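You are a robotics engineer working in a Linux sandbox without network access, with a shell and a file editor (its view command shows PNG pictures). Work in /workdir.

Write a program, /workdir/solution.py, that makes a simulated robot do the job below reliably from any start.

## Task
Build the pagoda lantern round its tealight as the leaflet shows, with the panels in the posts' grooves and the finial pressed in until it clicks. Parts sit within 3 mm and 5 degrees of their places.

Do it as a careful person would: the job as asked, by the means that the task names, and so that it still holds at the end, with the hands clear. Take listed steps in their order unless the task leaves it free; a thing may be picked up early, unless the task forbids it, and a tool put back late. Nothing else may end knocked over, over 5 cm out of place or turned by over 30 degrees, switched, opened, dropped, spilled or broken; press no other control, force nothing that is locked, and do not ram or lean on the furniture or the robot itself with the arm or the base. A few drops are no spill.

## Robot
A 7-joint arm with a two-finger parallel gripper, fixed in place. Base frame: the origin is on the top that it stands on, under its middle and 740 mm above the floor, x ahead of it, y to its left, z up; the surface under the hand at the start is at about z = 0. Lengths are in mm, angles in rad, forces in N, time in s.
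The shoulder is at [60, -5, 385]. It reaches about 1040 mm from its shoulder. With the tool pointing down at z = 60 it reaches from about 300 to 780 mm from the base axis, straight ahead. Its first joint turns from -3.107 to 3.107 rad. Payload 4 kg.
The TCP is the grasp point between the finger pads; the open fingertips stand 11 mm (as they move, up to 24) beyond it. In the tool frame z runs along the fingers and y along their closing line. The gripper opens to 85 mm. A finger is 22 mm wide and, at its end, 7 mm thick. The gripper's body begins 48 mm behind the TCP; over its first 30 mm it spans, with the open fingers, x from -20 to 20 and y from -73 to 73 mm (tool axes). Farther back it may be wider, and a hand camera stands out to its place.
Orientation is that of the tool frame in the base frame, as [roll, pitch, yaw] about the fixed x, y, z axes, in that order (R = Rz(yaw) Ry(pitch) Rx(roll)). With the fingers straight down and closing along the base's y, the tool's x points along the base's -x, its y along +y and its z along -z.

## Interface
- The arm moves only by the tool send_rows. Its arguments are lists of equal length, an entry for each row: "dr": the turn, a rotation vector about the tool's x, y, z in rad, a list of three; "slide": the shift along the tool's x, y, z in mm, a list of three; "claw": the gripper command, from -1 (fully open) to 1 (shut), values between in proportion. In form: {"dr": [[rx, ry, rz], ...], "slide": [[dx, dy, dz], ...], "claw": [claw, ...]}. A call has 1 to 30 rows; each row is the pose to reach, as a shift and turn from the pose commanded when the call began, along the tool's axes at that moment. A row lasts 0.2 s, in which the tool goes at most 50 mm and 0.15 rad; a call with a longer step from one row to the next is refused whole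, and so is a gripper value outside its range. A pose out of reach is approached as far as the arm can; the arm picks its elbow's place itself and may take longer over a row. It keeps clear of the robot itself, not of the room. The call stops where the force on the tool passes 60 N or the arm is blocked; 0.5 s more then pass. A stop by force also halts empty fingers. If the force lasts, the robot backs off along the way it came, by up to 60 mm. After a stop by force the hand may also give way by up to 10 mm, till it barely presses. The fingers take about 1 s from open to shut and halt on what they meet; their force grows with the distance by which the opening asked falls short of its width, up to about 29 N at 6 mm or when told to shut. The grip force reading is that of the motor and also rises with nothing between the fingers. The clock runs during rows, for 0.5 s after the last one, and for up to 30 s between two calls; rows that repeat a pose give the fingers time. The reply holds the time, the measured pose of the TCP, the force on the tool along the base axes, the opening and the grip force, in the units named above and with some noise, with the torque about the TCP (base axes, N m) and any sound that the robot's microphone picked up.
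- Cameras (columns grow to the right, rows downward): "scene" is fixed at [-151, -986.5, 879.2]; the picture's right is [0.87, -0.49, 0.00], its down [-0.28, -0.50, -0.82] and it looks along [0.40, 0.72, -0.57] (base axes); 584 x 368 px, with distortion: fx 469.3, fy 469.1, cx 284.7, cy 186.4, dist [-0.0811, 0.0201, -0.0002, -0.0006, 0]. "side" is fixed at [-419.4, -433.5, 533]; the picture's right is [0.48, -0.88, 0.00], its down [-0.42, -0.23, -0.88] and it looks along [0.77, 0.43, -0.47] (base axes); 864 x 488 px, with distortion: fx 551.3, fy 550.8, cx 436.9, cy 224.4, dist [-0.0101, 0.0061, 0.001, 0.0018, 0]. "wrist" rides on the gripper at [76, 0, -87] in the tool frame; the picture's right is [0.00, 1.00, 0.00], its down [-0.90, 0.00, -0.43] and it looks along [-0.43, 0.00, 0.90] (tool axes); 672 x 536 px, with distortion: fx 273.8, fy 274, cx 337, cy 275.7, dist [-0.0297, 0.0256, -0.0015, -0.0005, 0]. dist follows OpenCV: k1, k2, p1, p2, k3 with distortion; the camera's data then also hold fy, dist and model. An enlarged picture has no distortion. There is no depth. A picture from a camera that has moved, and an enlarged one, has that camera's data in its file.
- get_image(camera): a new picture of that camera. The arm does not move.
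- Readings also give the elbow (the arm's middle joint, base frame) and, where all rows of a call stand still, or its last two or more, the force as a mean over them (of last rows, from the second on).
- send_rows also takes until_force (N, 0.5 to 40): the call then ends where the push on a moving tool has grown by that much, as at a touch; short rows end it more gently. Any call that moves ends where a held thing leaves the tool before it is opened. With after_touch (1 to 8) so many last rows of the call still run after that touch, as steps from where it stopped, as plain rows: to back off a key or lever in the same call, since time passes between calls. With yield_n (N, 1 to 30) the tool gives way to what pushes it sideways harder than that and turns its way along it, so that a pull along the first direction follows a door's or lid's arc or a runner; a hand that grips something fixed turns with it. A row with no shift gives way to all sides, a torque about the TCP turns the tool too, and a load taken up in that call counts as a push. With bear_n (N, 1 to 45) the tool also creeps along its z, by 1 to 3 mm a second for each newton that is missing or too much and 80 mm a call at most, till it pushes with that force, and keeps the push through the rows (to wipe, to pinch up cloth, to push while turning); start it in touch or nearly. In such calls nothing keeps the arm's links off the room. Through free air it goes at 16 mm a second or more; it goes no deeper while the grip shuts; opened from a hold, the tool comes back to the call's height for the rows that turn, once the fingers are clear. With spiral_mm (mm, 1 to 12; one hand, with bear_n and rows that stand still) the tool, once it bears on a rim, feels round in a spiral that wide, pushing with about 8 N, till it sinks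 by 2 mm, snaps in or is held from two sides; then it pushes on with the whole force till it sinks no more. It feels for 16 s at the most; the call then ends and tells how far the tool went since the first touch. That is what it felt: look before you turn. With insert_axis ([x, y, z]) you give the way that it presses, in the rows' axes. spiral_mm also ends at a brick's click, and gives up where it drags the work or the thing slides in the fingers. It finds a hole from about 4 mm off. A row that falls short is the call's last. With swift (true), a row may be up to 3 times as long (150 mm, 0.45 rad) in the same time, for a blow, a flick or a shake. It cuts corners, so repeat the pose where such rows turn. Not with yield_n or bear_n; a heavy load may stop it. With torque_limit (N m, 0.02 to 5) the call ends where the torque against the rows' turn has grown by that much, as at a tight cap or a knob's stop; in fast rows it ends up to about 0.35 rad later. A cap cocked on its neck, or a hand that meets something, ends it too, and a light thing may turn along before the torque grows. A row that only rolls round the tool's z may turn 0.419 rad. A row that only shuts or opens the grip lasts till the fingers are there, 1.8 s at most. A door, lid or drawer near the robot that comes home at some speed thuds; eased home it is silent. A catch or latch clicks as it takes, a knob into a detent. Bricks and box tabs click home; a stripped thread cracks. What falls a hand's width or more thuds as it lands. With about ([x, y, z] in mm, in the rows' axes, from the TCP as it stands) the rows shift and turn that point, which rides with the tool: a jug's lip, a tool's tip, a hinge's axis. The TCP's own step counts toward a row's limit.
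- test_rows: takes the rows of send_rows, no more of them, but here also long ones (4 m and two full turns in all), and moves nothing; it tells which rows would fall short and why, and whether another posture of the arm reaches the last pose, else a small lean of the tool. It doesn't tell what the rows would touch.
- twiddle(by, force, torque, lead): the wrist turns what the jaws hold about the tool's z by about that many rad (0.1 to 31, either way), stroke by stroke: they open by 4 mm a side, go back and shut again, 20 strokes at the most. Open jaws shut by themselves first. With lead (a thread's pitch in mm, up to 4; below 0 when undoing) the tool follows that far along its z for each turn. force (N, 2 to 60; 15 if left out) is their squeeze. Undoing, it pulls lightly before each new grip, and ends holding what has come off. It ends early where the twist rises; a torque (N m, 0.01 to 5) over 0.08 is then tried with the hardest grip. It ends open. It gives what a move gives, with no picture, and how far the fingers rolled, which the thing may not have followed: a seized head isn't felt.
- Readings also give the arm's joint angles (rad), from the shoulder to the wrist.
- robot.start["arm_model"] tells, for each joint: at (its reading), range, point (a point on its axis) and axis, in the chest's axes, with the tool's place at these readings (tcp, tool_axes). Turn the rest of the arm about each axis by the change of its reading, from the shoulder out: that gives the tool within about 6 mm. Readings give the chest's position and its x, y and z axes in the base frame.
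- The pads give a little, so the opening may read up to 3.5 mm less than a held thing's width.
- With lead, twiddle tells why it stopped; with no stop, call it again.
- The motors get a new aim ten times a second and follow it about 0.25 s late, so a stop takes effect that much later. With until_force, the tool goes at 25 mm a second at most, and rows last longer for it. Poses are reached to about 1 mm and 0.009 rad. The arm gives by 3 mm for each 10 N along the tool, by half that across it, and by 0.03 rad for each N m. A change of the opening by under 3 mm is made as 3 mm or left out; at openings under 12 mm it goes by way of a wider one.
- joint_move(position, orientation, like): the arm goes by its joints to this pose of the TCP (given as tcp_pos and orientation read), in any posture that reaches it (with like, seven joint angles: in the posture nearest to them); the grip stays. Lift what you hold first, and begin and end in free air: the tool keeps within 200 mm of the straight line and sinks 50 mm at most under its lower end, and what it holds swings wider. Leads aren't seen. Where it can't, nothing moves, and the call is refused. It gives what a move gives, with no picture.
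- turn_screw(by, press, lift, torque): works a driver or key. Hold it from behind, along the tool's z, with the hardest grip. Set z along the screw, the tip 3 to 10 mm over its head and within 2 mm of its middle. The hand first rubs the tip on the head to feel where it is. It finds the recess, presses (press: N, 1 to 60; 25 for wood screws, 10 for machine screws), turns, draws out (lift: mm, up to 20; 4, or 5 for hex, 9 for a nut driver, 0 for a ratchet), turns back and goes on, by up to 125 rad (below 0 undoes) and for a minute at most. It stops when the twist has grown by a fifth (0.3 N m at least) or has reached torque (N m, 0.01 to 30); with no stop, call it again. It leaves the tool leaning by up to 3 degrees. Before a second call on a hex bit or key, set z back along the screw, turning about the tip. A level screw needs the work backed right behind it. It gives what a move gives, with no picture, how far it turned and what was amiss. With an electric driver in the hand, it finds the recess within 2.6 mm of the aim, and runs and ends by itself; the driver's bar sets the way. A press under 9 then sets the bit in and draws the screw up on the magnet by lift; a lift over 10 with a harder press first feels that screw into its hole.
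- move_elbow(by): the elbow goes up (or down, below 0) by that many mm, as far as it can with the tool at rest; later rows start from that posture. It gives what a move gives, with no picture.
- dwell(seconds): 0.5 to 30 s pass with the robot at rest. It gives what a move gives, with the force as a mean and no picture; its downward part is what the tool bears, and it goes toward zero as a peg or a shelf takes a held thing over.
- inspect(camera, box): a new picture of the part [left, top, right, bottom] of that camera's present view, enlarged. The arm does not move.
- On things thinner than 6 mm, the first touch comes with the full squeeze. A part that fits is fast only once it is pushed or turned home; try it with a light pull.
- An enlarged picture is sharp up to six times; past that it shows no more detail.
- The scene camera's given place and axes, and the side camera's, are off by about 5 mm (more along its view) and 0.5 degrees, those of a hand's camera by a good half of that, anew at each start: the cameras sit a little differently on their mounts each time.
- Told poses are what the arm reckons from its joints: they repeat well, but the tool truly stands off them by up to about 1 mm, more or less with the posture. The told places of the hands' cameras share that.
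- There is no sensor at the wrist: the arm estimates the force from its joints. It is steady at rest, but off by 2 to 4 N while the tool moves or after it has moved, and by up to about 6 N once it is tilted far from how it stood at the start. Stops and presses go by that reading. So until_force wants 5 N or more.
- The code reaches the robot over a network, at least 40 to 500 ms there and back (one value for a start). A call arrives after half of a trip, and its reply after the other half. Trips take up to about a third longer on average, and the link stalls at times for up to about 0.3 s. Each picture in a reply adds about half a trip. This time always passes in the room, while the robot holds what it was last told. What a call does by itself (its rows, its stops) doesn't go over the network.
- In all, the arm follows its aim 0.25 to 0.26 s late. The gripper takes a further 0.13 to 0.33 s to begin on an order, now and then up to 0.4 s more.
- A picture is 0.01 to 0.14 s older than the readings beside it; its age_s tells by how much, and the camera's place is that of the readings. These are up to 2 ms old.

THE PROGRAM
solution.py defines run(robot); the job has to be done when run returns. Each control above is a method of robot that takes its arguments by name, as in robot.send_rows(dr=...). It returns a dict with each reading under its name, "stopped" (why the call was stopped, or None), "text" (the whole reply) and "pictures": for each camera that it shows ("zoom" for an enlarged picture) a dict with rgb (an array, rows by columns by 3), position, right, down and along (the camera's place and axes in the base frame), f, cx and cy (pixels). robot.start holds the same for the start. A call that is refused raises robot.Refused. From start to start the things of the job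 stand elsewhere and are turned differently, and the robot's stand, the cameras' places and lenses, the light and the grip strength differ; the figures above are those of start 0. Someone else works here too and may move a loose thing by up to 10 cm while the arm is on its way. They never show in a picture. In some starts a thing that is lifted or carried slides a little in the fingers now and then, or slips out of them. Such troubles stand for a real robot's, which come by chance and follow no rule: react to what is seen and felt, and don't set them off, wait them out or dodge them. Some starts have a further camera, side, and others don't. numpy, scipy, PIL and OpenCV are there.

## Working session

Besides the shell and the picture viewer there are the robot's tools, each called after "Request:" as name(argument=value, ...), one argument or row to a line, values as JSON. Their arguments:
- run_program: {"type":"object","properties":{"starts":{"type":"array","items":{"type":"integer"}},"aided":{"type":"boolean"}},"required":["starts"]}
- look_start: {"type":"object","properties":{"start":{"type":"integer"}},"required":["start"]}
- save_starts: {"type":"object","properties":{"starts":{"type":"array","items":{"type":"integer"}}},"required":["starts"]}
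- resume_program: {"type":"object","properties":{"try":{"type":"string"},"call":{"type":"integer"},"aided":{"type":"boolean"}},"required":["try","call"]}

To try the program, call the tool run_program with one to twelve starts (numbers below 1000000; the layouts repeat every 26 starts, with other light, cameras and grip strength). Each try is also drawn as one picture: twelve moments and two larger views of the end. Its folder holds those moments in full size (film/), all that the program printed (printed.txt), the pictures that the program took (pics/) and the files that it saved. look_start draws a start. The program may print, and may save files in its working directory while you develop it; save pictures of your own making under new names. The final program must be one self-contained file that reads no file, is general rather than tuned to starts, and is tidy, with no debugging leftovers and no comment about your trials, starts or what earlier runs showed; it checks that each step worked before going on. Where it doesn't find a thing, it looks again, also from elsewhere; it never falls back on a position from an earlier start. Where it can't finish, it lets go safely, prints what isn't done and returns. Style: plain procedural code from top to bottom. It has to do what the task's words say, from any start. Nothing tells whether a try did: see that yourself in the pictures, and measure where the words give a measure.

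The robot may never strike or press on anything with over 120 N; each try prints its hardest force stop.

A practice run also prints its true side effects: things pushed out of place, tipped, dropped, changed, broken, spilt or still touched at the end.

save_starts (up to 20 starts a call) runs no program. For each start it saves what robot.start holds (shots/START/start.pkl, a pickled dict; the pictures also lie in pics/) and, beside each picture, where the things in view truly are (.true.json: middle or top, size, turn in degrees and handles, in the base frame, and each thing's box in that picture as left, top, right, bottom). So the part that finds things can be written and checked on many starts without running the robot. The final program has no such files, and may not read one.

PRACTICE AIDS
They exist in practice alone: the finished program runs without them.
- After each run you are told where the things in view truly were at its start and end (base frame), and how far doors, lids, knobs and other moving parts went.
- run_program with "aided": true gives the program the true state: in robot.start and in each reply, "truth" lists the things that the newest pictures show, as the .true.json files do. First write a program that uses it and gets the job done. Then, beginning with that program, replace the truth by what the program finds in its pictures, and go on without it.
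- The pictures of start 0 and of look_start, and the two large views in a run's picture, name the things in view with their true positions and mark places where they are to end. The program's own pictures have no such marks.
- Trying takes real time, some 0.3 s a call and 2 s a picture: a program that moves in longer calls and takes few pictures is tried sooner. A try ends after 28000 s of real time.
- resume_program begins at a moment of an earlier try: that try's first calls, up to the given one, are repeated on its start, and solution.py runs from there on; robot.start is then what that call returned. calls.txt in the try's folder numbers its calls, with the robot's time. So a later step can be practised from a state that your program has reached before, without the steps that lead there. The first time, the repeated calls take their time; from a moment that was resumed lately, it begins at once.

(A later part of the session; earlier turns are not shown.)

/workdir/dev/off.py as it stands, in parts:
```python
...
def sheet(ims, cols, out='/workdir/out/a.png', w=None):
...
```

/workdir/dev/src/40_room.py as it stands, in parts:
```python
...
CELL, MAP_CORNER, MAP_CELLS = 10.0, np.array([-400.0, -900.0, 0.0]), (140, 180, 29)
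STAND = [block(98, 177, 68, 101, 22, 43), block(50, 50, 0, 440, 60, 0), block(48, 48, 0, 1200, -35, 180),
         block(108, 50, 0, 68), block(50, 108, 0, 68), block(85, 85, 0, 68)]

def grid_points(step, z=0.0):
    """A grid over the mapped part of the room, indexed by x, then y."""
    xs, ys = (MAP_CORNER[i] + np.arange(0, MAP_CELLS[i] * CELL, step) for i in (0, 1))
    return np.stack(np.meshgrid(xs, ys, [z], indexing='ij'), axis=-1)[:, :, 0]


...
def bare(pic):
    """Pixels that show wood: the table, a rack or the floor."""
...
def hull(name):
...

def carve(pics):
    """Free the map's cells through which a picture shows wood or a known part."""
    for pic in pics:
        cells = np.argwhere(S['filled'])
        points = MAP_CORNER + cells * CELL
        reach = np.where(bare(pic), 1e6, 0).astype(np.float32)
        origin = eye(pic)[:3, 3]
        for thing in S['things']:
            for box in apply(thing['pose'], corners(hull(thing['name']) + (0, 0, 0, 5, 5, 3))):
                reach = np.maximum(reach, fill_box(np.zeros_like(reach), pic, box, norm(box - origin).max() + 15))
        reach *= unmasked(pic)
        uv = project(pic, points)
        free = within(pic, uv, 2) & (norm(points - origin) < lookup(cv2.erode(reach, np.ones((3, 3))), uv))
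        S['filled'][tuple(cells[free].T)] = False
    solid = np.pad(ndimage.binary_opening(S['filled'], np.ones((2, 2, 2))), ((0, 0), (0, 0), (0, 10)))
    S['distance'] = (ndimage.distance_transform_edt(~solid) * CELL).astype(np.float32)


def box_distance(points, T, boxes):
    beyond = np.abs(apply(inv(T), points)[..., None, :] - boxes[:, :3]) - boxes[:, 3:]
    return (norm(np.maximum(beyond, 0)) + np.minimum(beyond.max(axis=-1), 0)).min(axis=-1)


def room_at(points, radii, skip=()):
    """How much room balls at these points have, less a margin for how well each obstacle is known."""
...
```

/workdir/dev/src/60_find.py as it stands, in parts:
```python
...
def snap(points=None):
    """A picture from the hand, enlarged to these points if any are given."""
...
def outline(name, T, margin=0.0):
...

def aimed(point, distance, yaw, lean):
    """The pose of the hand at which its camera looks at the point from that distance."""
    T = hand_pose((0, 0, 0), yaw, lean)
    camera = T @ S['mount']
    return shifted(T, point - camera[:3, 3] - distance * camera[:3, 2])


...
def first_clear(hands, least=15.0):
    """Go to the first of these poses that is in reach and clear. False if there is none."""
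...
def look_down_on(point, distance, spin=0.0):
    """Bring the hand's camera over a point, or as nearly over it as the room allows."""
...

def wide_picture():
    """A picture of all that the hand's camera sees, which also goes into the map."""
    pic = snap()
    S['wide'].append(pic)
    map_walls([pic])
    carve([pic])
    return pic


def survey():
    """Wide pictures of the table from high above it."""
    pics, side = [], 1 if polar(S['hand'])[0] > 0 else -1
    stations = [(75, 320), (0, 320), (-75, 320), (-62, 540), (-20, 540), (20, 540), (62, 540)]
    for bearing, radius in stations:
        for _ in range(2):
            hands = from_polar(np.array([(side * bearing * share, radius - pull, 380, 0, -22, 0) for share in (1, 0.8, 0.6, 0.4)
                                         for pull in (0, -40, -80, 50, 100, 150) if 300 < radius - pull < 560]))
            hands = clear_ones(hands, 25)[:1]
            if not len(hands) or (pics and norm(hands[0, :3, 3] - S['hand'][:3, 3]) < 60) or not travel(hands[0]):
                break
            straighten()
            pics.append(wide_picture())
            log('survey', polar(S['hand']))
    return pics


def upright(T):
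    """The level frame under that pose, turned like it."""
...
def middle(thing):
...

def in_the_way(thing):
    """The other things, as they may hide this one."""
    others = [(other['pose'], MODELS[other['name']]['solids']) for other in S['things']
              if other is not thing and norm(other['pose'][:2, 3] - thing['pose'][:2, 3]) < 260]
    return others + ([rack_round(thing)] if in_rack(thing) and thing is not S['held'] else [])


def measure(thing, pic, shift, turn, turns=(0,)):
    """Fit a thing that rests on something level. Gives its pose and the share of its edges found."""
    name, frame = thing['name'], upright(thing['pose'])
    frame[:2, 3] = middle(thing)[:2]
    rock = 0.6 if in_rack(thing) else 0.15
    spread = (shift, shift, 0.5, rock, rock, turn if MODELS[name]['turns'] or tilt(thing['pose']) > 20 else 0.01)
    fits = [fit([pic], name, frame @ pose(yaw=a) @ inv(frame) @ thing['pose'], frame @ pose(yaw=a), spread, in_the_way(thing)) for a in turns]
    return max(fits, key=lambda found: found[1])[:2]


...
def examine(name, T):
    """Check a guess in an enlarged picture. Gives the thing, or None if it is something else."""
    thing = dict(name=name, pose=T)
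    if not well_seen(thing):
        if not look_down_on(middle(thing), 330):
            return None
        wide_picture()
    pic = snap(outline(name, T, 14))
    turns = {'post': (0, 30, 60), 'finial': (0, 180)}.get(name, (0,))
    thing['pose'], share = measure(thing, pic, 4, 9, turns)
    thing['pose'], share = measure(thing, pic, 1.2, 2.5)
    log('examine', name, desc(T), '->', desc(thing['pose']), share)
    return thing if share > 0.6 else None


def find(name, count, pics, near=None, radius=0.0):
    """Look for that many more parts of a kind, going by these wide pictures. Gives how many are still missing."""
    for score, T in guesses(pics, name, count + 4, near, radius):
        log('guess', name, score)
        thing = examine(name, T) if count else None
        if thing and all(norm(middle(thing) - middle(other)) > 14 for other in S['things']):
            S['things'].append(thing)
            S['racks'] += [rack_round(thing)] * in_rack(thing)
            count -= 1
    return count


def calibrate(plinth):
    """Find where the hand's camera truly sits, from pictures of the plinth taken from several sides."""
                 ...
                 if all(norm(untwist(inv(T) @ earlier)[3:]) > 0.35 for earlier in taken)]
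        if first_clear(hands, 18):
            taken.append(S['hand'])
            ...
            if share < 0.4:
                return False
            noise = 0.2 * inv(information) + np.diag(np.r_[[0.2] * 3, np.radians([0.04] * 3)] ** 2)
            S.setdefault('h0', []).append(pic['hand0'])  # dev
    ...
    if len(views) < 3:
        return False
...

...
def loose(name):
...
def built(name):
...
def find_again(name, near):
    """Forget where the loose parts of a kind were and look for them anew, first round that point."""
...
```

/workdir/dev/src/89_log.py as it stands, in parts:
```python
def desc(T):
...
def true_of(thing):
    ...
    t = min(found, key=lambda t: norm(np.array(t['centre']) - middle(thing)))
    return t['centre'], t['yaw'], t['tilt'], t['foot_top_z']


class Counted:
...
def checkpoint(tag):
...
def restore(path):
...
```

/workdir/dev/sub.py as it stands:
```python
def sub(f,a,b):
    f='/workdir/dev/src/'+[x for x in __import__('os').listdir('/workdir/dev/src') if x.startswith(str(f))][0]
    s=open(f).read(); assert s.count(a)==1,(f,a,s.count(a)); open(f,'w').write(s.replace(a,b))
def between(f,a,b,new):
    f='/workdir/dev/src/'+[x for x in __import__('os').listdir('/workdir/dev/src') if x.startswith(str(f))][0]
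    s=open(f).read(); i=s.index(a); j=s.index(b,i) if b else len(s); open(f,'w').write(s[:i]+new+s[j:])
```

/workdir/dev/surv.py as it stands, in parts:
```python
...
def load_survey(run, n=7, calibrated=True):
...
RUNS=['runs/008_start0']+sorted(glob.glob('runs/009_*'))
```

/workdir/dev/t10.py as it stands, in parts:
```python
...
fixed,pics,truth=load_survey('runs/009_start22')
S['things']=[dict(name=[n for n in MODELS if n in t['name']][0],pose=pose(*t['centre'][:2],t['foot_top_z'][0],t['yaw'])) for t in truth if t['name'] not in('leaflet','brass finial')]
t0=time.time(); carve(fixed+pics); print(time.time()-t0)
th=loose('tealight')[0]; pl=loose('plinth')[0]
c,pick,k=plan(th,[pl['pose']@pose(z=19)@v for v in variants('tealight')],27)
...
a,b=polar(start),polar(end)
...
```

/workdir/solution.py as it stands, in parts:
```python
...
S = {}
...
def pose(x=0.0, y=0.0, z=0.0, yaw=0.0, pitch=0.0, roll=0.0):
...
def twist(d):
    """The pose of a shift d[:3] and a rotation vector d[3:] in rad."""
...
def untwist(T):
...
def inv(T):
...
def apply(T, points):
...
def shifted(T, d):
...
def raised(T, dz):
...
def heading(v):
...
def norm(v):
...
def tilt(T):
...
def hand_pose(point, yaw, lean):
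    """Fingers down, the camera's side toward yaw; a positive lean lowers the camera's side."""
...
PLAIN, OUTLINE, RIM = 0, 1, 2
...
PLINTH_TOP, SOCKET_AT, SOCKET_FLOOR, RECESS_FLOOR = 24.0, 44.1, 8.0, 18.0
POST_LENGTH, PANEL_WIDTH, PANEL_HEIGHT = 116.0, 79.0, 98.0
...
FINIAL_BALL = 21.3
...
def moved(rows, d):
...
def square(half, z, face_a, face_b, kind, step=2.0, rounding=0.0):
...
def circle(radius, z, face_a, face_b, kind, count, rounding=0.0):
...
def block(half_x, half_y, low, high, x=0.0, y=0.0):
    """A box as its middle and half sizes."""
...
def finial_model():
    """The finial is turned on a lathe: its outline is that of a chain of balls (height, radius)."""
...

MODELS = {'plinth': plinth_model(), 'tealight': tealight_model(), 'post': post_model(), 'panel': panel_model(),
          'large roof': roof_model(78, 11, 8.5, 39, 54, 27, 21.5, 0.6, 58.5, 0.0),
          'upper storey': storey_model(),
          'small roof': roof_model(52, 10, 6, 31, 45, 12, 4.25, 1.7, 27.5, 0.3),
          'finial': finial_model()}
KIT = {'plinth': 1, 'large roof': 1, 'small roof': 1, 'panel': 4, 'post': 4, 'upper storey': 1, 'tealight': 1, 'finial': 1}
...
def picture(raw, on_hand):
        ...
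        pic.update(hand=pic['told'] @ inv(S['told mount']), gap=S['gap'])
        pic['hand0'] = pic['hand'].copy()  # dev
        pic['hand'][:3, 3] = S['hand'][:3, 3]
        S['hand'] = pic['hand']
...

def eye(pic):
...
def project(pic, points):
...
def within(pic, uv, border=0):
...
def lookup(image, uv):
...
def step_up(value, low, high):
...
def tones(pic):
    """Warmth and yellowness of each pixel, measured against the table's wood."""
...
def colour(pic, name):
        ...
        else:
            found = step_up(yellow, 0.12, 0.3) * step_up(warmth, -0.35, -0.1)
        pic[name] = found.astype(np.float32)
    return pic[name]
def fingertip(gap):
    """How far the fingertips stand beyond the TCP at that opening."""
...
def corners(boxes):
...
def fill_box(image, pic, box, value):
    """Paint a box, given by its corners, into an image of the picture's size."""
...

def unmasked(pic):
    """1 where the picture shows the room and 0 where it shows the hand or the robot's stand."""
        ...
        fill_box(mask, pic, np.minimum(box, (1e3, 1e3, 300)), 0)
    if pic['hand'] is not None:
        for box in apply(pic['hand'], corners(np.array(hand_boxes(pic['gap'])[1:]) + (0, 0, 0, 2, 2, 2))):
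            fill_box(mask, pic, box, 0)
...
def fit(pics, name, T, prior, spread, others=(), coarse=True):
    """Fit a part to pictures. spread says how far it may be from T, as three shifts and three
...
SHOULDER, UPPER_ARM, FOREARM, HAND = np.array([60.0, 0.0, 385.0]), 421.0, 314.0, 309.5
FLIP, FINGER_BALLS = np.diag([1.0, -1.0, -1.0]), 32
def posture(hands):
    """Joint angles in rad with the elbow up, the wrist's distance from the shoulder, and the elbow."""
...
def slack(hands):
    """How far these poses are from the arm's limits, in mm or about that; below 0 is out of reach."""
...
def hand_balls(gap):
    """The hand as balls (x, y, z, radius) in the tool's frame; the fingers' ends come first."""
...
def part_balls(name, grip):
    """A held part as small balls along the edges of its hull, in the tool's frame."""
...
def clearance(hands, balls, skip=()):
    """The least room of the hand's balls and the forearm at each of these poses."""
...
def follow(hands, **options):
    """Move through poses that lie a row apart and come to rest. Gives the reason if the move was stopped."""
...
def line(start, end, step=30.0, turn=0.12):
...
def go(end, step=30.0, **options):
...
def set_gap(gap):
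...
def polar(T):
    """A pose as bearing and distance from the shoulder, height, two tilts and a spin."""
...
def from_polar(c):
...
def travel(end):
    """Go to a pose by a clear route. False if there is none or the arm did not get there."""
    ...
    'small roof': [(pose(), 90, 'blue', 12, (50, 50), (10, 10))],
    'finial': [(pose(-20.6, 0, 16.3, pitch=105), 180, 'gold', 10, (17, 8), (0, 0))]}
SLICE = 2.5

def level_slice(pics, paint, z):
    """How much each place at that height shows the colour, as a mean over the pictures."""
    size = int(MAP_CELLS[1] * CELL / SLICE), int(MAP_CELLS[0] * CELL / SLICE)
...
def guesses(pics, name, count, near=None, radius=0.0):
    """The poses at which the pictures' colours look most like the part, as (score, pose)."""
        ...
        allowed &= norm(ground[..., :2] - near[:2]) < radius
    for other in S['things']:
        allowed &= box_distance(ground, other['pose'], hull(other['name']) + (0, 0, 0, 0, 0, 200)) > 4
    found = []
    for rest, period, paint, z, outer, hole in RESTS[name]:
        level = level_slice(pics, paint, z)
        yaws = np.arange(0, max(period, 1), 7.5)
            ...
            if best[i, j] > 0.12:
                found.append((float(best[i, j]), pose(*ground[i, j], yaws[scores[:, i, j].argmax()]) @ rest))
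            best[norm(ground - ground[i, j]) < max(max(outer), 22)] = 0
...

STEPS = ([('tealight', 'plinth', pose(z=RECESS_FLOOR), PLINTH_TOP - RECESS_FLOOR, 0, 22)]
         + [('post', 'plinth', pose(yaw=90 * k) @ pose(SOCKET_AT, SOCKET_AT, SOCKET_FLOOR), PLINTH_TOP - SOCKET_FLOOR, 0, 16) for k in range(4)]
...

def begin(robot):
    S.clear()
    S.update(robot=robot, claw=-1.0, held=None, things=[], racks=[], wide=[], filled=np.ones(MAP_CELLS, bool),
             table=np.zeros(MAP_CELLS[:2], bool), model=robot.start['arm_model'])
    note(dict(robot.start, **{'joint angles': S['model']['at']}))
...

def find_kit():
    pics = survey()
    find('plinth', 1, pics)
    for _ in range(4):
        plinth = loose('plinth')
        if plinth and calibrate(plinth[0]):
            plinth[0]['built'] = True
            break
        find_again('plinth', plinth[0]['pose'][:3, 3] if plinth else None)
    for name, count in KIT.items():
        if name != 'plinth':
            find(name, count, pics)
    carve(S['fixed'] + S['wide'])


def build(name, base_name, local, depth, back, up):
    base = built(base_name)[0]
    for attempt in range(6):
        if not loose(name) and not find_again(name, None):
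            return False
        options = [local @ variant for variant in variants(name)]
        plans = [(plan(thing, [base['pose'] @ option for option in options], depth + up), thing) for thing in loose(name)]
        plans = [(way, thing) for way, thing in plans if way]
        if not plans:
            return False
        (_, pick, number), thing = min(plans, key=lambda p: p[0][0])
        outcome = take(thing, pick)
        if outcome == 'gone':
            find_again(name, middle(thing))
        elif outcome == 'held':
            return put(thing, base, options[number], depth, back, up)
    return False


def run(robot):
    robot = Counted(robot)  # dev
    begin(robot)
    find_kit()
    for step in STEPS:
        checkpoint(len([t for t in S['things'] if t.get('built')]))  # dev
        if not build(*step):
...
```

View /workdir/out/a.png

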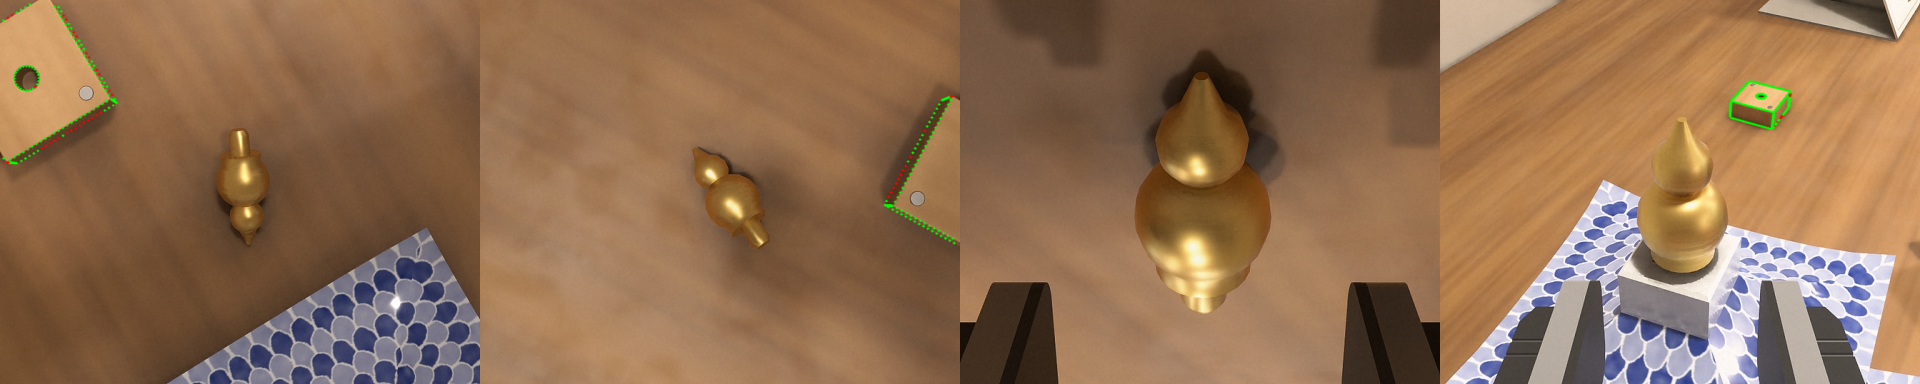

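```bash
cd /workdir; cat > dev/src/70_handle.py <<'E'


# ---------------------------------------------------------------- taking parts
# Where a part is pinched: the height of a point on its axis, its width there, and how far below
# that point the fingertips may go when it stands.

PINCH = {'tealight': (13, 38, 5.5), 'post': (103, 16, 30), 'panel': (86, 3, 30), 'large roof': (49, 54, 7.5),
         'upper storey': (38, 42, 20), 'small roof': (40, 24, 7), 'finial': (FINIAL_BALL, 21.6, 10)}
LEANS = (0, 8, -8, 16, -16, 24, -24, 32, -32, 40, -40, 46, -46, 52, -52, 58, -58)
PAD_POINTS = [(0, inward) for inward in np.arange(11, 4, -0.5)] + [(across, 4.5) for across in range(1, 9)]
SPARE = 10.0


def variants(name):
    """The turns that leave a part looking the same."""
    turns = MODELS[name]['turns'] or 16
    return [pose(yaw=360.0 * k / turns) for k in range(turns)]


def backed(hands, distance):
    return hands @ pose(z=-distance)


def grasps(thing):
    """The poses of the hand at which it could pinch the thing, and their leans."""
    height, width, room = PINCH[thing['name']]
    point = apply(thing['pose'], height * Z)
    room = room if tilt(thing['pose']) < 30 else point[2] - 1.5
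    hands, leans = [], []
    for variant in variants(thing['name']):
        axis = (thing['pose'] @ variant)[:3, 1]
        for lean in LEANS * bool(abs(axis[2]) < 0.15):
            sin, cos = np.sin(np.radians(abs(lean))), np.cos(np.radians(lean))
            for across, inward in PAD_POINTS:
                excess = max((11 - across) * sin + inward * cos - room, 0)
                if not excess:
                    break
            hands.append(hand_pose(point + excess * Z, heading(axis) + 90, lean)
                         @ pose(-across * np.sign(lean), 0, inward - fingertip(width)))
            leans.append(lean)
    return np.array(hands).reshape(-1, 4, 4), np.array(leans)


def trouble(hands, width, rise, skip):
    """How awkward it is to work at each of these poses and to leave it; infinite where it can't be done."""
    cost = np.full(len(hands), np.inf)
    stages = [hands, backed(hands, 25), backed(hands, 50), pose(z=rise) @ hands]
    reach = np.min([slack(stage) for stage in stages], axis=0)
    good, balls = reach > 0, hand_balls(width + SPARE)
    if good.any():
        tips = np.vstack([balls[:FINGER_BALLS], hand_balls(width)[:FINGER_BALLS]])
        fingers = np.min([clearance(stage[good], tips, skip) for stage in stages], axis=0)
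        body = np.min([clearance(stage[good], balls[FINGER_BALLS:], skip) for stage in stages], axis=0)
        spin = np.degrees(np.abs(posture(hands[good])[0][:, 6]))
        cost[good] = np.where((fingers > 0.3) & (body > 2), 0.4 * np.maximum(30 - reach[good], 0) + 0.02 * spin
                              + np.maximum(16 - body, 0) + np.maximum(6 - fingers, 0), np.inf)
    return cost


def plan(thing, goals, rise):
    """The best way to bring a thing to one of the goals: the cost, the pose of the hand that takes
    it, and the goal's number. None if there is no way."""
    name, width = thing['name'], PINCH[thing['name']][1]
    picks, leans = grasps(thing)
    if not len(picks):
        return None
    cost = trouble(picks, width, 30, (thing,)) + 0.3 * np.abs(leans)
    for failed in thing.get('failed', ()):
        cost += 25 * (norm((picks[:, :3, :3] - failed[:3, :3]).reshape(-1, 9)) < 0.45)
    picks, cost = picks[cost < np.inf], cost[cost < np.inf]
    if not len(picks):
        log('plan', name, 'no grasp')
        return None
    places = (np.array(goals)[None] @ (inv(thing['pose']) @ picks)[:, None]).reshape(-1, 4, 4)
    slant = np.degrees(np.arccos(np.clip(-places[:, 2, 2], -1, 1)))
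    cost = np.repeat(cost, len(goals)) + trouble(places, width, rise, (thing,)) + 0.3 * slant + 0.3 * np.maximum(slant - 60, 0)
    best = int(cost.argmin())
    log('plan', name, 'cost', cost[best], 'pick', polar(picks[best // len(goals)]).round(), 'place', polar(places[best]).round())
    return (cost[best], picks[best // len(goals)], best % len(goals)) if cost[best] < np.inf else None


def squared(name, grip):
    """The pose in the hand that a part takes when the pads shut on it."""
    point = apply(grip, PINCH[name][0] * Z)
    axes = [(grip @ variant)[:3, 1] for variant in variants(name)]
    axis = max(axes, key=lambda a: a[1])
    return pose(point[0], 0, point[2]) @ twist(np.r_[0, 0, 0, np.cross(axis, Y)]) @ pose(*-point) @ grip


def holding():
    """Whether the part is still between the fingers. One that is not is let out of the reckoning."""
    thing = S['held']
    if thing is not None and S['gap'] < max(PINCH[thing['name']][1] - 6, 1.2):
        log('LOST', thing['name'], desc(S['hand']), 'true', true_of(thing))
        thing['pose'], S['held'] = S['hand'] @ S['grip'], None
    return S['held'] is not None


def lift():
    """Raise the held part straight up till it is clear of what it stood in."""
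    thing = S['held']
    rises = np.array([16, 30, 45, 115])
    hands = np.array([raised(S['aim'], rise) for rise in rises])
    free = clearance(hands, part_balls(thing['name'], S['grip']), (thing,)) > 7
    rise = rises[free.argmax()] if free.any() else 30
    follow(np.concatenate([line(S['aim'], raised(S['aim'], min(rise, 24)), 4), line(raised(S['aim'], min(rise, 24)), raised(S['aim'], rise), 8)]))


def take(thing, pick):
    """Pinch a thing and lift it. Gives 'held', 'gone' if it is not where it was, or 'failed'."""
    name = thing['name']
    width, offset = PINCH[name][1], inv(thing['pose']) @ pick
    top = outline(name, thing['pose'])[:, 2].max()
    lowest = apply(pick, [(x, 0, fingertip(width + SPARE)) for x in (-11, 11)])[:, 2].min()
    back = min((top + 10 - lowest) / -pick[2, 2], 50)
    thing.setdefault('failed', []).append(pick)
    set_gap(width + SPARE)
    if not travel(backed(pick, back)):
        log('NO ROUTE to pick', polar(S['hand']).round())
        return 'failed'
    T, share = measure(thing, snap(outline(name, thing['pose'], 8)), 2, 3)
    log('take', name, desc(T), 'moved', untwist(inv(thing['pose']) @ T)[:3], share, 'true', true_of(thing))
    if share < 0.45:
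        return 'gone'
    thing['pose'] = T
    pick = T @ offset
    go(backed(pick, back))
    stopped = follow(np.concatenate([line(S['aim'], backed(pick, 5), 5), line(backed(pick, 5), pick, 1.7)]), until_force=8)
    if not stopped:
        set_gap(0)
        log('gap', S['gap'], S['reply']['grasp_force'], untwist(inv(pick) @ S['hand'])[:3])
        if abs(S['gap'] - width + 0.5) < 2:
            S['held'], S['grip'], thing['failed'] = thing, squared(name, inv(S['hand']) @ T), []
            lift()
            return 'held' if holding() else 'gone'
    log('TAKE FAILED', stopped, untwist(inv(pick) @ S['hand'])[:3])
    set_gap(width + SPARE)
    go(backed(pick, back), 10)
    return 'failed'


# ---------------------------------------------------------------- putting parts in place

DITHER = [(0, 0), (0, 0), (0.7, 0), (-0.7, 0), (0, 0.7), (0, -0.7), (1.5, 0), (-1.5, 0)]


def see_held(pic):
    """Measure how the held part sits in the fingers. Gives the share of its edges that were found."""
    thing = S['held']
    name, expected = thing['name'], S['hand'] @ S['grip']
    frame = pose(*apply(expected, PINCH[name][0] * Z), heading(S['hand'][:3, 1]) - 90)
    squeezed = S['hand'] @ np.diag([1, min(S['gap'] / PINCH[name][1], 1), 1, 1]) @ S['grip']
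    fits = []
    for spread in ((0.6, 0.3, 3, 0.3, 1.5, 0.4), (3, 0.5, 8, 0.5, 7, 1)):
        if not fits or fits[0][1] < 0.65:
            fits.append(fit([pic], name, squeezed, frame, spread, in_the_way(thing)))
    T, share, _ = max(fits, key=lambda found: found[1])
    T = T @ inv(squeezed) @ expected
    d = untwist(inv(frame) @ T @ inv(expected) @ frame)
    log('held', name, d[:3], np.degrees(d[3:]), share)
    if share > 0.45:
        S['grip'], thing['pose'] = inv(S['hand']) @ T, T
    return share


def move_lantern(base, T):
    """Take it that this part of the lantern stands at T, and the rest of the lantern with it."""
    change = T @ inv(base['pose'])
    for thing in S['things']:
        if thing.get('built'):
            thing['pose'] = change @ thing['pose']


def see_base(pic, base):
    """Measure the part of the lantern that takes the next one. False if it is not where it was."""
    T, share = measure(base, pic, 1.5, 1.0)
    log('base', base['name'], desc(T), untwist(inv(base['pose']) @ T)[:3], share)
    if share > 0.45:
        move_lantern(base, T)
    return share > 0.45


def find_lantern():
    """Look for the lantern from above, as it may have been moved."""
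    top = (built('large roof') or built('plinth'))[0]
    standing = [thing for thing in S['things'] if thing.get('built')]
    for spin in (0, 80, -80):
        if look_down_on(middle(top), 330, spin):
            pic = snap()
            everything, S['things'] = S['things'], [thing for thing in S['things'] if not thing.get('built')]
            poses = [T for _, T in guesses([pic], top['name'], 3, middle(top), 160, top['pose'][2, 3])]
            S['things'] = everything
            for T in [top['pose']] + poses:
                T = min((T @ variant for variant in variants(top['name'])), key=lambda V: norm(untwist(inv(top['pose']) @ V)[3:]))
                T, share = measure(dict(name=top['name'], pose=T), snap(outline(top['name'], T, 14)), 4, 6, (0,), standing)
                log('lantern', desc(T), share)
                if share > 0.55:
                    move_lantern(top, T)
                    return True
    return False


def see_posts(pic):
    for post in built('post'):
        T, share, _ = fit([pic], 'post', post['pose'], post['pose'] @ pose(z=16), (0.3, 0.3, 0.15, 0.5, 0.5, 1.5), in_the_way(post))
        log('  post top', apply(inv(built('plinth')[0]['pose']) @ T, POST_LENGTH * Z), share)
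        if share > 0.6:
            post['pose'] = T


def entry_pose(name, seat):
    """Where a part must be as it enters. The posts' heads lead the panels and the large roof."""
    if name not in ('panel', 'large roof'):
        return seat
    heads = np.array([apply(inv(seat) @ post['pose'], POST_LENGTH * Z)[:2] for post in built('post')])
    if name == 'panel':
        heads = heads[np.abs(heads[:, 1]) < 20]
    due = np.sign(heads) * SOCKET_AT * (1, name != 'panel')
    yaw = (due[:, 0] * heads[:, 1] - due[:, 1] * heads[:, 0]).sum() / (due ** 2).sum()
    return seat @ pose(*heads.mean(axis=0), 0, np.degrees(yaw))


def lower(entry, seat, depth):
    """Line the held part up over its place and lower it till it touches. Gives the height of its
    foot over the seat."""
    out = inv(S['grip'])
    go(raised(entry, depth + 12) @ out, 15)
    follow([raised(entry, depth + height) @ out for height in (9, 7, 5.5, 4.5)], until_force=7)
    e = untwist(inv(entry) @ S['hand'] @ S['grip'])
    log('  lined up', e[:2], np.degrees(e[3:]))
    heights = np.r_[np.arange(depth + 3.5, depth - 3, -0.8), np.arange(depth - 3, 3, -4.8), np.arange(min(3, depth - 3), -4, -1)]
    way = untwist(inv(entry) @ seat)
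    hands = np.array([raised(entry @ twist(way * np.clip(1 - h / depth, 0, 1)), h) @ out for h in heights])
    for force in (6, 12):
        stopped = follow(hands[hands[:, 2, 3] < S['aim'][2, 3]], until_force=force)
        e = untwist(inv(seat) @ S['hand'] @ S['grip'])
        log('  lowered', e[:3], np.degrees(e[3:]), bool(stopped), S['reply']['wrist_force'])
        if not 2 < e[2] < depth - 3 or not holding():
            break
    return e[2]


def let_go():
    thing = S['held']
    thing['pose'], S['held'] = S['hand'] @ S['grip'], None
    set_gap(PINCH[thing['name']][1] + SPARE)
    go(backed(S['aim'], 36), 6)


def seated(thing, seat):
    """Look whether the part that was let go sits in its place: True, False, or None if it is not seen there."""
    name = thing['name']
    for again in (False, True):
        if again and not look_down_on(apply(seat, PINCH[name][0] * Z), 220):
            break
        pic, frame = snap(outline(name, seat, 8)), seat @ pose(z=PINCH[name][0] / 2)
        for spread in ((0.8, 0.8, 1, 0.8, 0.8, 1), (3, 3, 5, 6, 6, 4)):
            T, share, _ = fit([pic], name, seat, frame, spread, in_the_way(thing))
            off = inv(seat) @ T
            log('placed', name, desc(off), share, 'true', true_of(dict(thing, pose=T)))
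            if share > 0.55:
                thing['pose'] = T
                return bool(norm(off[:2, 3]) < 2.8 and off[2, 3] < (7 if name == 'finial' else 2.8)
                            and tilt(off) < {'post': 4.5, 'finial': 12}.get(name, 2.5))
    return None


def put(base, local, depth, back, up):
    """Put the held part on its base at that pose in the base's frame; it goes in by depth.
    Gives 'placed', 'gone' if the part is lost, or 'failed'."""
    thing = S['held']
    name = thing['name']
    for dither in DITHER:
        over = raised(base['pose'] @ local, depth + up) @ inv(S['grip'])
        away = np.cross(over[:3, 1], Z)
        there = any(travel(shifted(over, share * back * away)) for share in (1, 0.5, 0) if holding())
        if not holding():
            return 'gone'
        if not there:
            log('NO ROUTE to place', polar(S['hand']).round())
            return 'failed'
        thing['pose'] = S['hand'] @ S['grip']
        pic = snap(np.vstack([outline(name, thing['pose'], 3), outline(base['name'], base['pose'], 3)]))
        see_held(pic)
        if not see_base(pic, base):
            before = base['pose']
            if not find_lantern():
                return 'failed' if holding() else 'gone'
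            if norm(before[:3, 3] - base['pose'][:3, 3]) > 3 or not travel(over):
                continue
        if name in ('panel', 'large roof'):
            see_posts(pic)
        seat = base['pose'] @ local
        entry = shifted(entry_pose(name, seat), dither[0] * away + dither[1] * over[:3, 1])
        height = lower(entry, seat, depth)
        if not holding():
            break
        if height < depth - 2.5:
            let_go()
            break
        log('MISSED', name, height)
        go(raised(S['aim'], 10), 3)
    else:
        return 'failed'
    return {True: 'placed', False: 'failed', None: 'gone'}[seated(thing, seat)]


def clicked():
    return 'click' in S['reply']['text'].lower()


def press_home(finial):
    """Press the finial's tip down with a shut fingertip till it clicks."""
    set_gap(0)
    for _ in range(3):
        tip = apply(finial['pose'], 48 * Z)
        bearing = heading(tip - SHOULDER)
        hands = [hand_pose(tip, bearing + spin, lean) @ pose(0, 3.5, -fingertip(0))
                 for lean in (0, 8, -8, 16, -16) for spin in (0, 45, -45, 90, -90, 135, -135)]
        if not first_clear([raised(T, 22) for T in hands], 8):
            return False
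        over = inv(finial['pose']) @ raised(S['aim'], -22)
        T, share, _ = fit([snap(outline('finial', finial['pose'], 12))], 'finial', finial['pose'], finial['pose'],
                          (0.8, 0.8, 1, 1.5, 1.5, 0.01), in_the_way(finial))
        log('finial', desc(T), share)
        touch = shifted(finial['pose'] @ over, (apply(T, 48 * Z) - tip) * (share > 0.5))
        go(raised(touch, 6), 5)
        go(raised(touch, -8), 1, until_force=6)
        log('touch', S['hand'][:3, 3] - touch[:3, 3], S['reply']['wrist_force'])
        heard, start = clicked(), S['aim']
        for depth in np.arange(3, 22, 2.5):
            if heard or S['reply']['wrist_force'][2] > 50:
                break
            go(raised(start, -depth), 1)
            heard = clicked()
            log('press', depth, S['hand'][:3, 3] - touch[:3, 3], S['reply']['wrist_force'], heard)
        go(raised(touch, 22), 4)
        if heard:
            return True
    return False
E
python3 - <<'E'
exec(open('/workdir/dev/sub.py').read())
sub(20,"\n\nMODELS = {","""

def holder_model():
    \"\"\"The wooden block with a hole that is screwed to the table.\"\"\"
    return dict(edges=np.vstack([square(24, 20, Z, X, PLAIN), circle(4.8, 20, Z, -X, PLAIN, 24)]),
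                solids=[block(24, 24, 0, 20)], colour='pit', turns=4)


MODELS = {""")
sub(20,"'finial': finial_model()}","'finial': finial_model(), 'holder': holder_model()}")
sub(30,"""        else:
            found = step_up(yellow, 0.12""","""        elif name == 'pit':
            grey = pic['rgb'].mean(axis=2).astype(np.uint8)
            wood = cv2.blur((warmth > -0.3).astype(np.float32), (21, 21))
            found = step_up(grey / (cv2.medianBlur(grey, 21) + 1.0), 0.8, 0.5) * step_up(wood, 0.7, 0.9)
        else:
            found = step_up(yellow, 0.12""")
sub(55,"(17, 8), (0, 0))]}","(17, 8), (0, 0))],\n    'holder': [(pose(), 0, 'pit', 18, (3, 3), (0, 0))]}")
sub(55,"near=None, radius=0.0):","near=None, radius=0.0, floor=0.0):")
sub(55,"level_slice(pics, paint, z)\n        yaws","level_slice(pics, paint, floor + z)\n        yaws")
sub(55,"pose(*ground[i, j], yaws","pose(*ground[i, j, :2], floor, yaws")
sub(55,"""    for other in S['things']:
        allowed &= box_distance(ground, other['pose'], hull(other['name']) + (0, 0, 0, 0, 0, 200)) > 4
""","""    for other in S['things']:
        if other is not S['held']:
            close = allowed & (norm(ground - other['pose'][:3, 3] * (1, 1, 0)) < 130)
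            allowed[close] = box_distance(ground[close], other['pose'], hull(other['name']) + (0, 0, 0, 0, 0, 300)) > 4
""")
between(40,"def carve(pics):","\n\ndef box_distance",'''def carve(pics):
    """Free the map's cells through which a picture shows wood, the stand, or a known part from above."""
    for pic in pics:
        cells = np.argwhere(S['filled'])
        points = MAP_CORNER + cells * CELL
        origin, shown = eye(pic)[:3, 3], unmasked(pic)
        reach = np.where(bare(pic), 1e6, 0).astype(np.float32) * shown
        for thing in S['things'] if pic['hand'] is not None else ():
            ray = origin - thing['pose'][:3, 3]
            for box in apply(thing['pose'], corners(hull(thing['name']) + (0, 0, 0, 5, 5, 3))) if ray[2] > 0.75 * norm(ray) else ():
                reach = np.maximum(reach, fill_box(np.zeros_like(reach), pic, box, norm(box - origin).max() + 15) * shown)
        if pic['hand'] is not None:
            stand = (unmasked(pic, ()) > shown) & (np.abs(tones(pic)[1]) < 0.3) & (pic['rgb'].max(axis=2) < 130)
            reach[stand] = norm(origin)
        uv = project(pic, points)
        free = within(pic, uv, 2) & (norm(points - origin) < lookup(cv2.erode(reach, np.ones((3, 3))), uv))
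        S['filled'][tuple(cells[free].T)] = False
    labels = ndimage.label(ndimage.binary_opening(S['filled'], np.ones((2, 2, 2))))[0]
    grounded = np.setdiff1d(labels[:, :, :2], [0])
    solid = np.pad(np.isin(labels, grounded), ((0, 0), (0, 0), (0, 10)))
    S['distance'] = (ndimage.distance_transform_edt(~solid) * CELL).astype(np.float32)
''')
between(30,"def unmasked(pic):","    if pic['hand'] is not None:\n        for box in apply",'''def unmasked(pic, stand=STAND):
    """1 where the picture shows the room and 0 where it shows the hand or the robot's stand."""
    mask = np.ones(pic['rgb'].shape[:2], np.float32)
    for box in corners(np.reshape(stand, (-1, 6))):
        fill_box(mask, pic, np.minimum(box, (1e3, 1e3, 300)), 0)
''')
s=open('/workdir/dev/src/40_room.py').read()
i=s.index('STAND = ['); j=s.index('\n\n\ndef grid_points')
stand=s[i:j]
open('/workdir/dev/src/40_room.py','w').write(s[:i-1]+s[j:])
sub(20,"KIT = {",stand+"\nKIT = {")
sub(60,"def measure(thing, pic, shift, turn, turns=(0,)):","def measure(thing, pic, shift, turn, turns=(0,), skip=()):")
sub(60,"spread, in_the_way(thing)) for a in turns]","spread, in_the_way(thing, skip))\n            for a in turns]")
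between(60,"def in_the_way(thing):","    return others +",'''def in_the_way(thing, skip=()):
    """The other things, as they may hide this one."""
    if S['held'] is not None:
        S['held']['pose'] = S['hand'] @ S['grip']
    others = [(other['pose'], MODELS[other['name']]['solids']) for other in S['things']
              if not any(other is left for left in (thing, *skip)) and norm(other['pose'][:2, 3] - thing['pose'][:2, 3]) < 260]
''')
sub(60,"turns = {'post': (0, 30, 60), 'finial': (0, 180)}","turns = {'post': (0, 30, 60), 'holder': (0, 22, 45, 67), 'finial': (0, 180)}")
sub(60,"return thing if share > 0.6 else None","return thing if share > 0.55 else None")
sub(60,"        log('guess', name, score)\n","")
sub(60,"log('examine', name, desc(T),","log('examine', name, desc(T)[[0, 1, 5]],")
sub(60,"            log('survey', polar(S['hand']))\n","            log('survey', polar(S['hand']).round())\n")
s=open('/workdir/dev/src/60_find.py').read()
s=''.join(l for l in s.splitlines(True) if '# dev' not in l); open('/workdir/dev/src/60_find.py','w').write(s)
sub(60,"                return False\n            noise","                return False\n            noise")
sub(30,"        pic['hand0'] = pic['hand'].copy()  # dev\n","")
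sub(60,"    S['wide'].append(pic)\n","    S['wide'] = S['wide'][-15:] + [slimmed(pic)]\n")
sub(60,"def wide_picture():",'''def slimmed(pic):
    """The picture without what was worked out from it."""
    return {key: pic[key] for key in ('rgb', 'f', 'centre', 'told', 'hand', 'gap')}


def wide_picture():''')
between(80,"def find_kit():",None,'''def find_kit():
    """Find the plinth, set the hand's camera right by it, and find the parts. False if there is no plinth."""
    pics = survey()
    find('plinth', 1, pics)
    for _ in range(4):
        plinth = loose('plinth')
        if plinth and calibrate(plinth[0]):
            plinth[0]['built'] = True
            break
        find_again('plinth', plinth[0]['pose'][:3, 3] if plinth else None)
    else:
        return False
    for name, count in KIT.items():
        if name != 'plinth':
            find(name, count, pics)
    carve(S['fixed'] + S['wide'])
    return True


def look_round(thing):
    """Map what stands near a thing, the wooden holder included."""
    if look_down_on(middle(thing), 300):
        pic = wide_picture()
        if not loose('holder'):
            find('holder', 1, [pic], middle(thing), 150)


def free_spots(thing):
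    """Poses on bare table for a thing that rests as it does now, the nearest first."""
    rest, size = inv(upright(thing['pose']) @ pose(z=-thing['pose'][2, 3])) @ thing['pose'], norm(outline(thing['name'], np.eye(4))[:, :2]).max()
    ground = grid_points(40).reshape(-1, 3)
    ground = ground[(np.abs(norm(ground - SHOULDER * (1, 1, 0)) - 440) < 140) & (ground[:, 0] > 100)]
    rings = [ground + (r * np.cos(a), r * np.sin(a), 18) for r in (0, size / 2 + 15, size + 30) for a in np.arange(8) * np.pi / 4]
    ground = ground[room_at(np.array(rings), np.zeros(len(ground)), (thing,)).min(axis=0) > 12]
    ground = ground[np.argsort(norm(ground - middle(thing)))]
    return [pose(*spot) @ rest for spot in ground]


def set_down(T):
    """Put the held part on the table at that pose. False if it is still held."""
    thing, out = S['held'], inv(S['grip'])
    if travel(raised(T, 30) @ out) and holding():
        see_held(snap(outline(thing['name'], S['hand'] @ S['grip'], 8)))
        out = inv(S['grip'])
        follow([raised(T, h) @ out for h in np.r_[25:5:-5, 5:-5:-1]], until_force=6)
        height = (S['hand'] @ S['grip'])[2, 3] - T[2, 3]
        log('set down', height)
        if holding() and height < 6:
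            let_go()
        elif holding():
            go(raised(S['aim'], 25), 5)
    return not holding()


def shift(thing, goals, rise):
    """Move a thing that can't be brought to its goal as it lies to a spot from which it can."""
    spots = free_spots(thing)
    for spot in spots[:40:4]:
        turned = [pose(*spot[:2, 3], 0, yaw) @ pose(*-spot[:2, 3]) @ spot for yaw in range(0, 360, 30)]
        onward = [(plan(dict(name=thing['name'], pose=T), goals, rise), T) for T in turned]
        onward = [T for _, T in sorted(((way[0], T) for way, T in onward if way), key=lambda p: p[0])[:4]]
        way = plan(thing, onward, 30) if onward else None
        if way:
            outcome = take(thing, way[1])
            if outcome == 'held':
                set_down(onward[way[2]])
            return outcome
    return None


def put_back(thing, T):
    """Set the held part down where it was taken, or on a free spot."""
    for spot in [T] + free_spots(dict(thing, pose=T))[:24:4]:
        if not holding() or set_down(spot):
            break


def build(name, base_name, places, depth, back, up):
    """Take one part of a kind and put it in one of the places that are still empty."""
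    base = built(base_name)[0]
    places = [local for local in places if all(norm((base['pose'] @ local - other['pose'])[:3, 3]) > 15 for other in built(name))]
    options = [local @ variant for local in places[:1] for variant in variants(name)]
    thing, looked = None, False
    for _ in range(8):
        if not loose(name) and not find_again(name, None):
            return False
        if name in ('tealight', 'finial') and not looked:
            looked = True
            look_round(loose(name)[0])
        goals = [base['pose'] @ option @ pose(z=3 * (name == 'finial')) for option in options]
        parts = [part for part in loose(name) if part is thing] or loose(name)
        plans = [(plan(part, goals, depth + up), part) for part in parts]
        plans = [(way, part) for way, part in plans if way]
        if not plans and not looked:
            looked = True
            look_round(parts[0])
            look_round(base)
            continue
        if not plans:
            thing = parts[0]
            outcome = shift(thing, goals, depth + up)
            if outcome is None:
                return False
        else:
            (_, pick, number), thing = min(plans, key=lambda p: p[0][0])
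            outcome = take(thing, pick)
        origin = thing['pose']
        if plans and outcome == 'held':
            outcome = put(base, options[number], depth, back, up)
        if outcome == 'placed':
            thing['built'] = True
            return True
        if holding():
            put_back(thing, origin)
            if holding():
                return False
        if outcome == 'gone':
            find_again(name, middle(thing) * (1, 1, 0))
    return False


def withdraw():
    """Take the hand up and away from the lantern."""
    bearing = polar(S['hand'])[0]
    first_clear(from_polar(np.array([(bearing * share, 400, 440, 0, 0, 0) for share in (1, 0.5, 0)])))


def finish(steps):
    for step in steps:
        checkpoint(len([t for t in S['things'] if t.get('built')]))  # dev
        if not build(*step):
            return step[0] + ' not in place'
    checkpoint(len([t for t in S['things'] if t.get('built')]))  # dev
    return None if press_home(built('finial')[0]) else 'finial not heard to click'


def run(robot):
    robot = Counted(robot)  # dev
    begin(robot)
    undone = finish(STEPS) if find_kit() else 'plinth not found'
    withdraw()
    report()  # dev
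    print('Not done: ' + undone if undone else 'The lantern is built and the finial clicked.')
''')
between(80,"STEPS = (","\n\n\ndef begin",'''POSTS = [pose(yaw=90 * k) @ pose(SOCKET_AT, SOCKET_AT, SOCKET_FLOOR) for k in range(4)]
PANELS = [pose(yaw=90 * k) @ pose(0, SOCKET_AT, PLINTH_TOP) for k in range(4)]
POST_TOP = SOCKET_FLOOR + POST_LENGTH
STEPS = ([('tealight', 'plinth', [pose(z=RECESS_FLOOR)], PLINTH_TOP - RECESS_FLOOR, 0, 22)]
         + [('post', 'plinth', POSTS, PLINTH_TOP - SOCKET_FLOOR, 0, 16)] * 4
         + [('panel', 'plinth', PANELS, POST_TOP - PLINTH_TOP, 15, 35)] * 4
         + [('large roof', 'plinth', [pose(z=POST_TOP - 7)], 7, 70, 25),
            ('upper storey', 'large roof', [pose(z=45)], 9, 10, 22),
            ('small roof', 'upper storey', [pose(z=43)], 7, 55, 20),
            ('finial', 'small roof', [pose(z=35)], 10, 0, 16)])''')
sub(80,"for local in places[:1] for variant","for local in places for variant")
s=open('/workdir/dev/src/89_log.py').read()
s+='''

def report():
    import resource
    log('END rss', resource.getrusage(resource.RUSAGE_SELF).ru_maxrss // 1000)
'''
open('/workdir/dev/src/89_log.py','w').write(s)
E
cat > dev/resume.sh <<'E'
#!/bin/bash
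# usage: resume.sh state-file  -> solution.py that goes on from that state
cd /workdir; cat > /tmp/res.py <<EOT


def run(robot):
    restore('/workdir/$1')
    S["robot"] = Counted(robot, S["calls"])
    undone = finish(STEPS[len([t for t in S['things'] if t.get('built')]) - 1:])
    withdraw()
    print(undone)
EOT
dev/build.sh /tmp/res.py
E
sed -i "s/    th=loose/    th=loose/" dev/t10.py
cat > /tmp/t.py <<'E'
exec(open('/workdir/dev/surv.py').read())
def log(*a): pass
ims=[]
for run in RUNS[:]:
    fixed,pics,truth=load_survey(run)
    S['things']=[dict(name=[n for n in MODELS if n in t['name']][0],pose=pose(*t['centre'][:2],t['foot_top_z'][0],t['yaw'])) for t in truth if t['name'] not in('leaflet','brass finial')]
    carve(fixed+pics)
    F=S['distance']==0
    H=F.shape[2]-np.argmax(F[:,:,::-1],axis=2); H[~F.any(axis=2)]=0
    im=cv2.applyColorMap((H*8).astype(np.uint8),cv2.COLORMAP_JET)[:,:,::-1].copy(); im[S['walls']<0]//=3
    for t in truth:
        c=((np.array(t['centre'][:2])-MAP_CORNER[:2])/CELL).astype(int); im[c[0],c[1]]=255
    im[40,90]=(255,0,255)
    im=cv2.resize(im[::-1,::-1],None,fx=2.5,fy=2.5,interpolation=0); cv2.putText(im,run[-7:],(3,14),0,0.5,(255,255,255))
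    ims.append(im)
    f=[t for t in truth if 'finial' in t['name']][0]
    print(run,[(round(s,2),T[:2,3]) for s,T in guesses(pics,'holder',3)])
sheet(ims,4)
E
python3 /tmp/t.py
```

```text
runs/008_start0 [(0.79, array([ 267.5, -267.5])), (0.66, array([-262.5, -500. ])), (0.66, array([-227.5, -535. ]))]
runs/009_start1 [(0.86, array([ 325. , -202.5])), (0.62, array([  25., -770.])), (0.48, array([  27.5, -807.5]))]
runs/009_start11 [(0.84, array([ 277.5, -152.5])), (0.59, array([255. , 202.5])), (0.5, array([232.5, 197.5]))]
runs/009_start12 [(0.69, array([ 380. , -207.5])), (0.69, array([  75. , -777.5])), (0.61, array([  75., -815.]))]
runs/009_start17 [(0.88, array([ 377.5, -202.5])), (0.63, array([  80., -810.])), (0.61, array([  80., -775.]))]
runs/009_start21 [(0.92, array([ 265. , -267.5])), (0.81, array([-180. , -407.5])), (0.8, array([-200. , -427.5]))]
runs/009_start22 [(0.87, array([ 160. , -372.5])), (0.83, array([-337.5, -562.5])), (0.81, array([-302.5, -527.5]))]
runs/009_start23 [(0.78, array([-132.5,  770. ])), (0.74, array([-170. ,  732.5])), (0.72, array([-190. ,  712.5]))]
runs/009_start24 [(0.78, array([-205. ,  797.5])), (0.77, array([-135.,  770.])), (0.72, array([-92.5, 595. ]))]
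runs/009_start25 [(0.92, array([ 377.5, -100. ])), (0.53, array([ 217.5, -637.5])), (0.47, array([ 220., -665.]))]
runs/009_start3 [(0.93, array([ 195., -340.])), (0.83, array([-287.5, -515. ])), (0.81, array([-270. , -497.5]))]
runs/009_start5 [(0.78, array([-130.,  770.])), (0.74, array([-177.5,  722.5])), (0.73, array([-202.5,  797.5]))]
runs/009_start8 [(0.82, array([ 195. , -267.5])), (0.81, array([-262.5, -352.5])), (0.8, array([-245., -370.]))]
```

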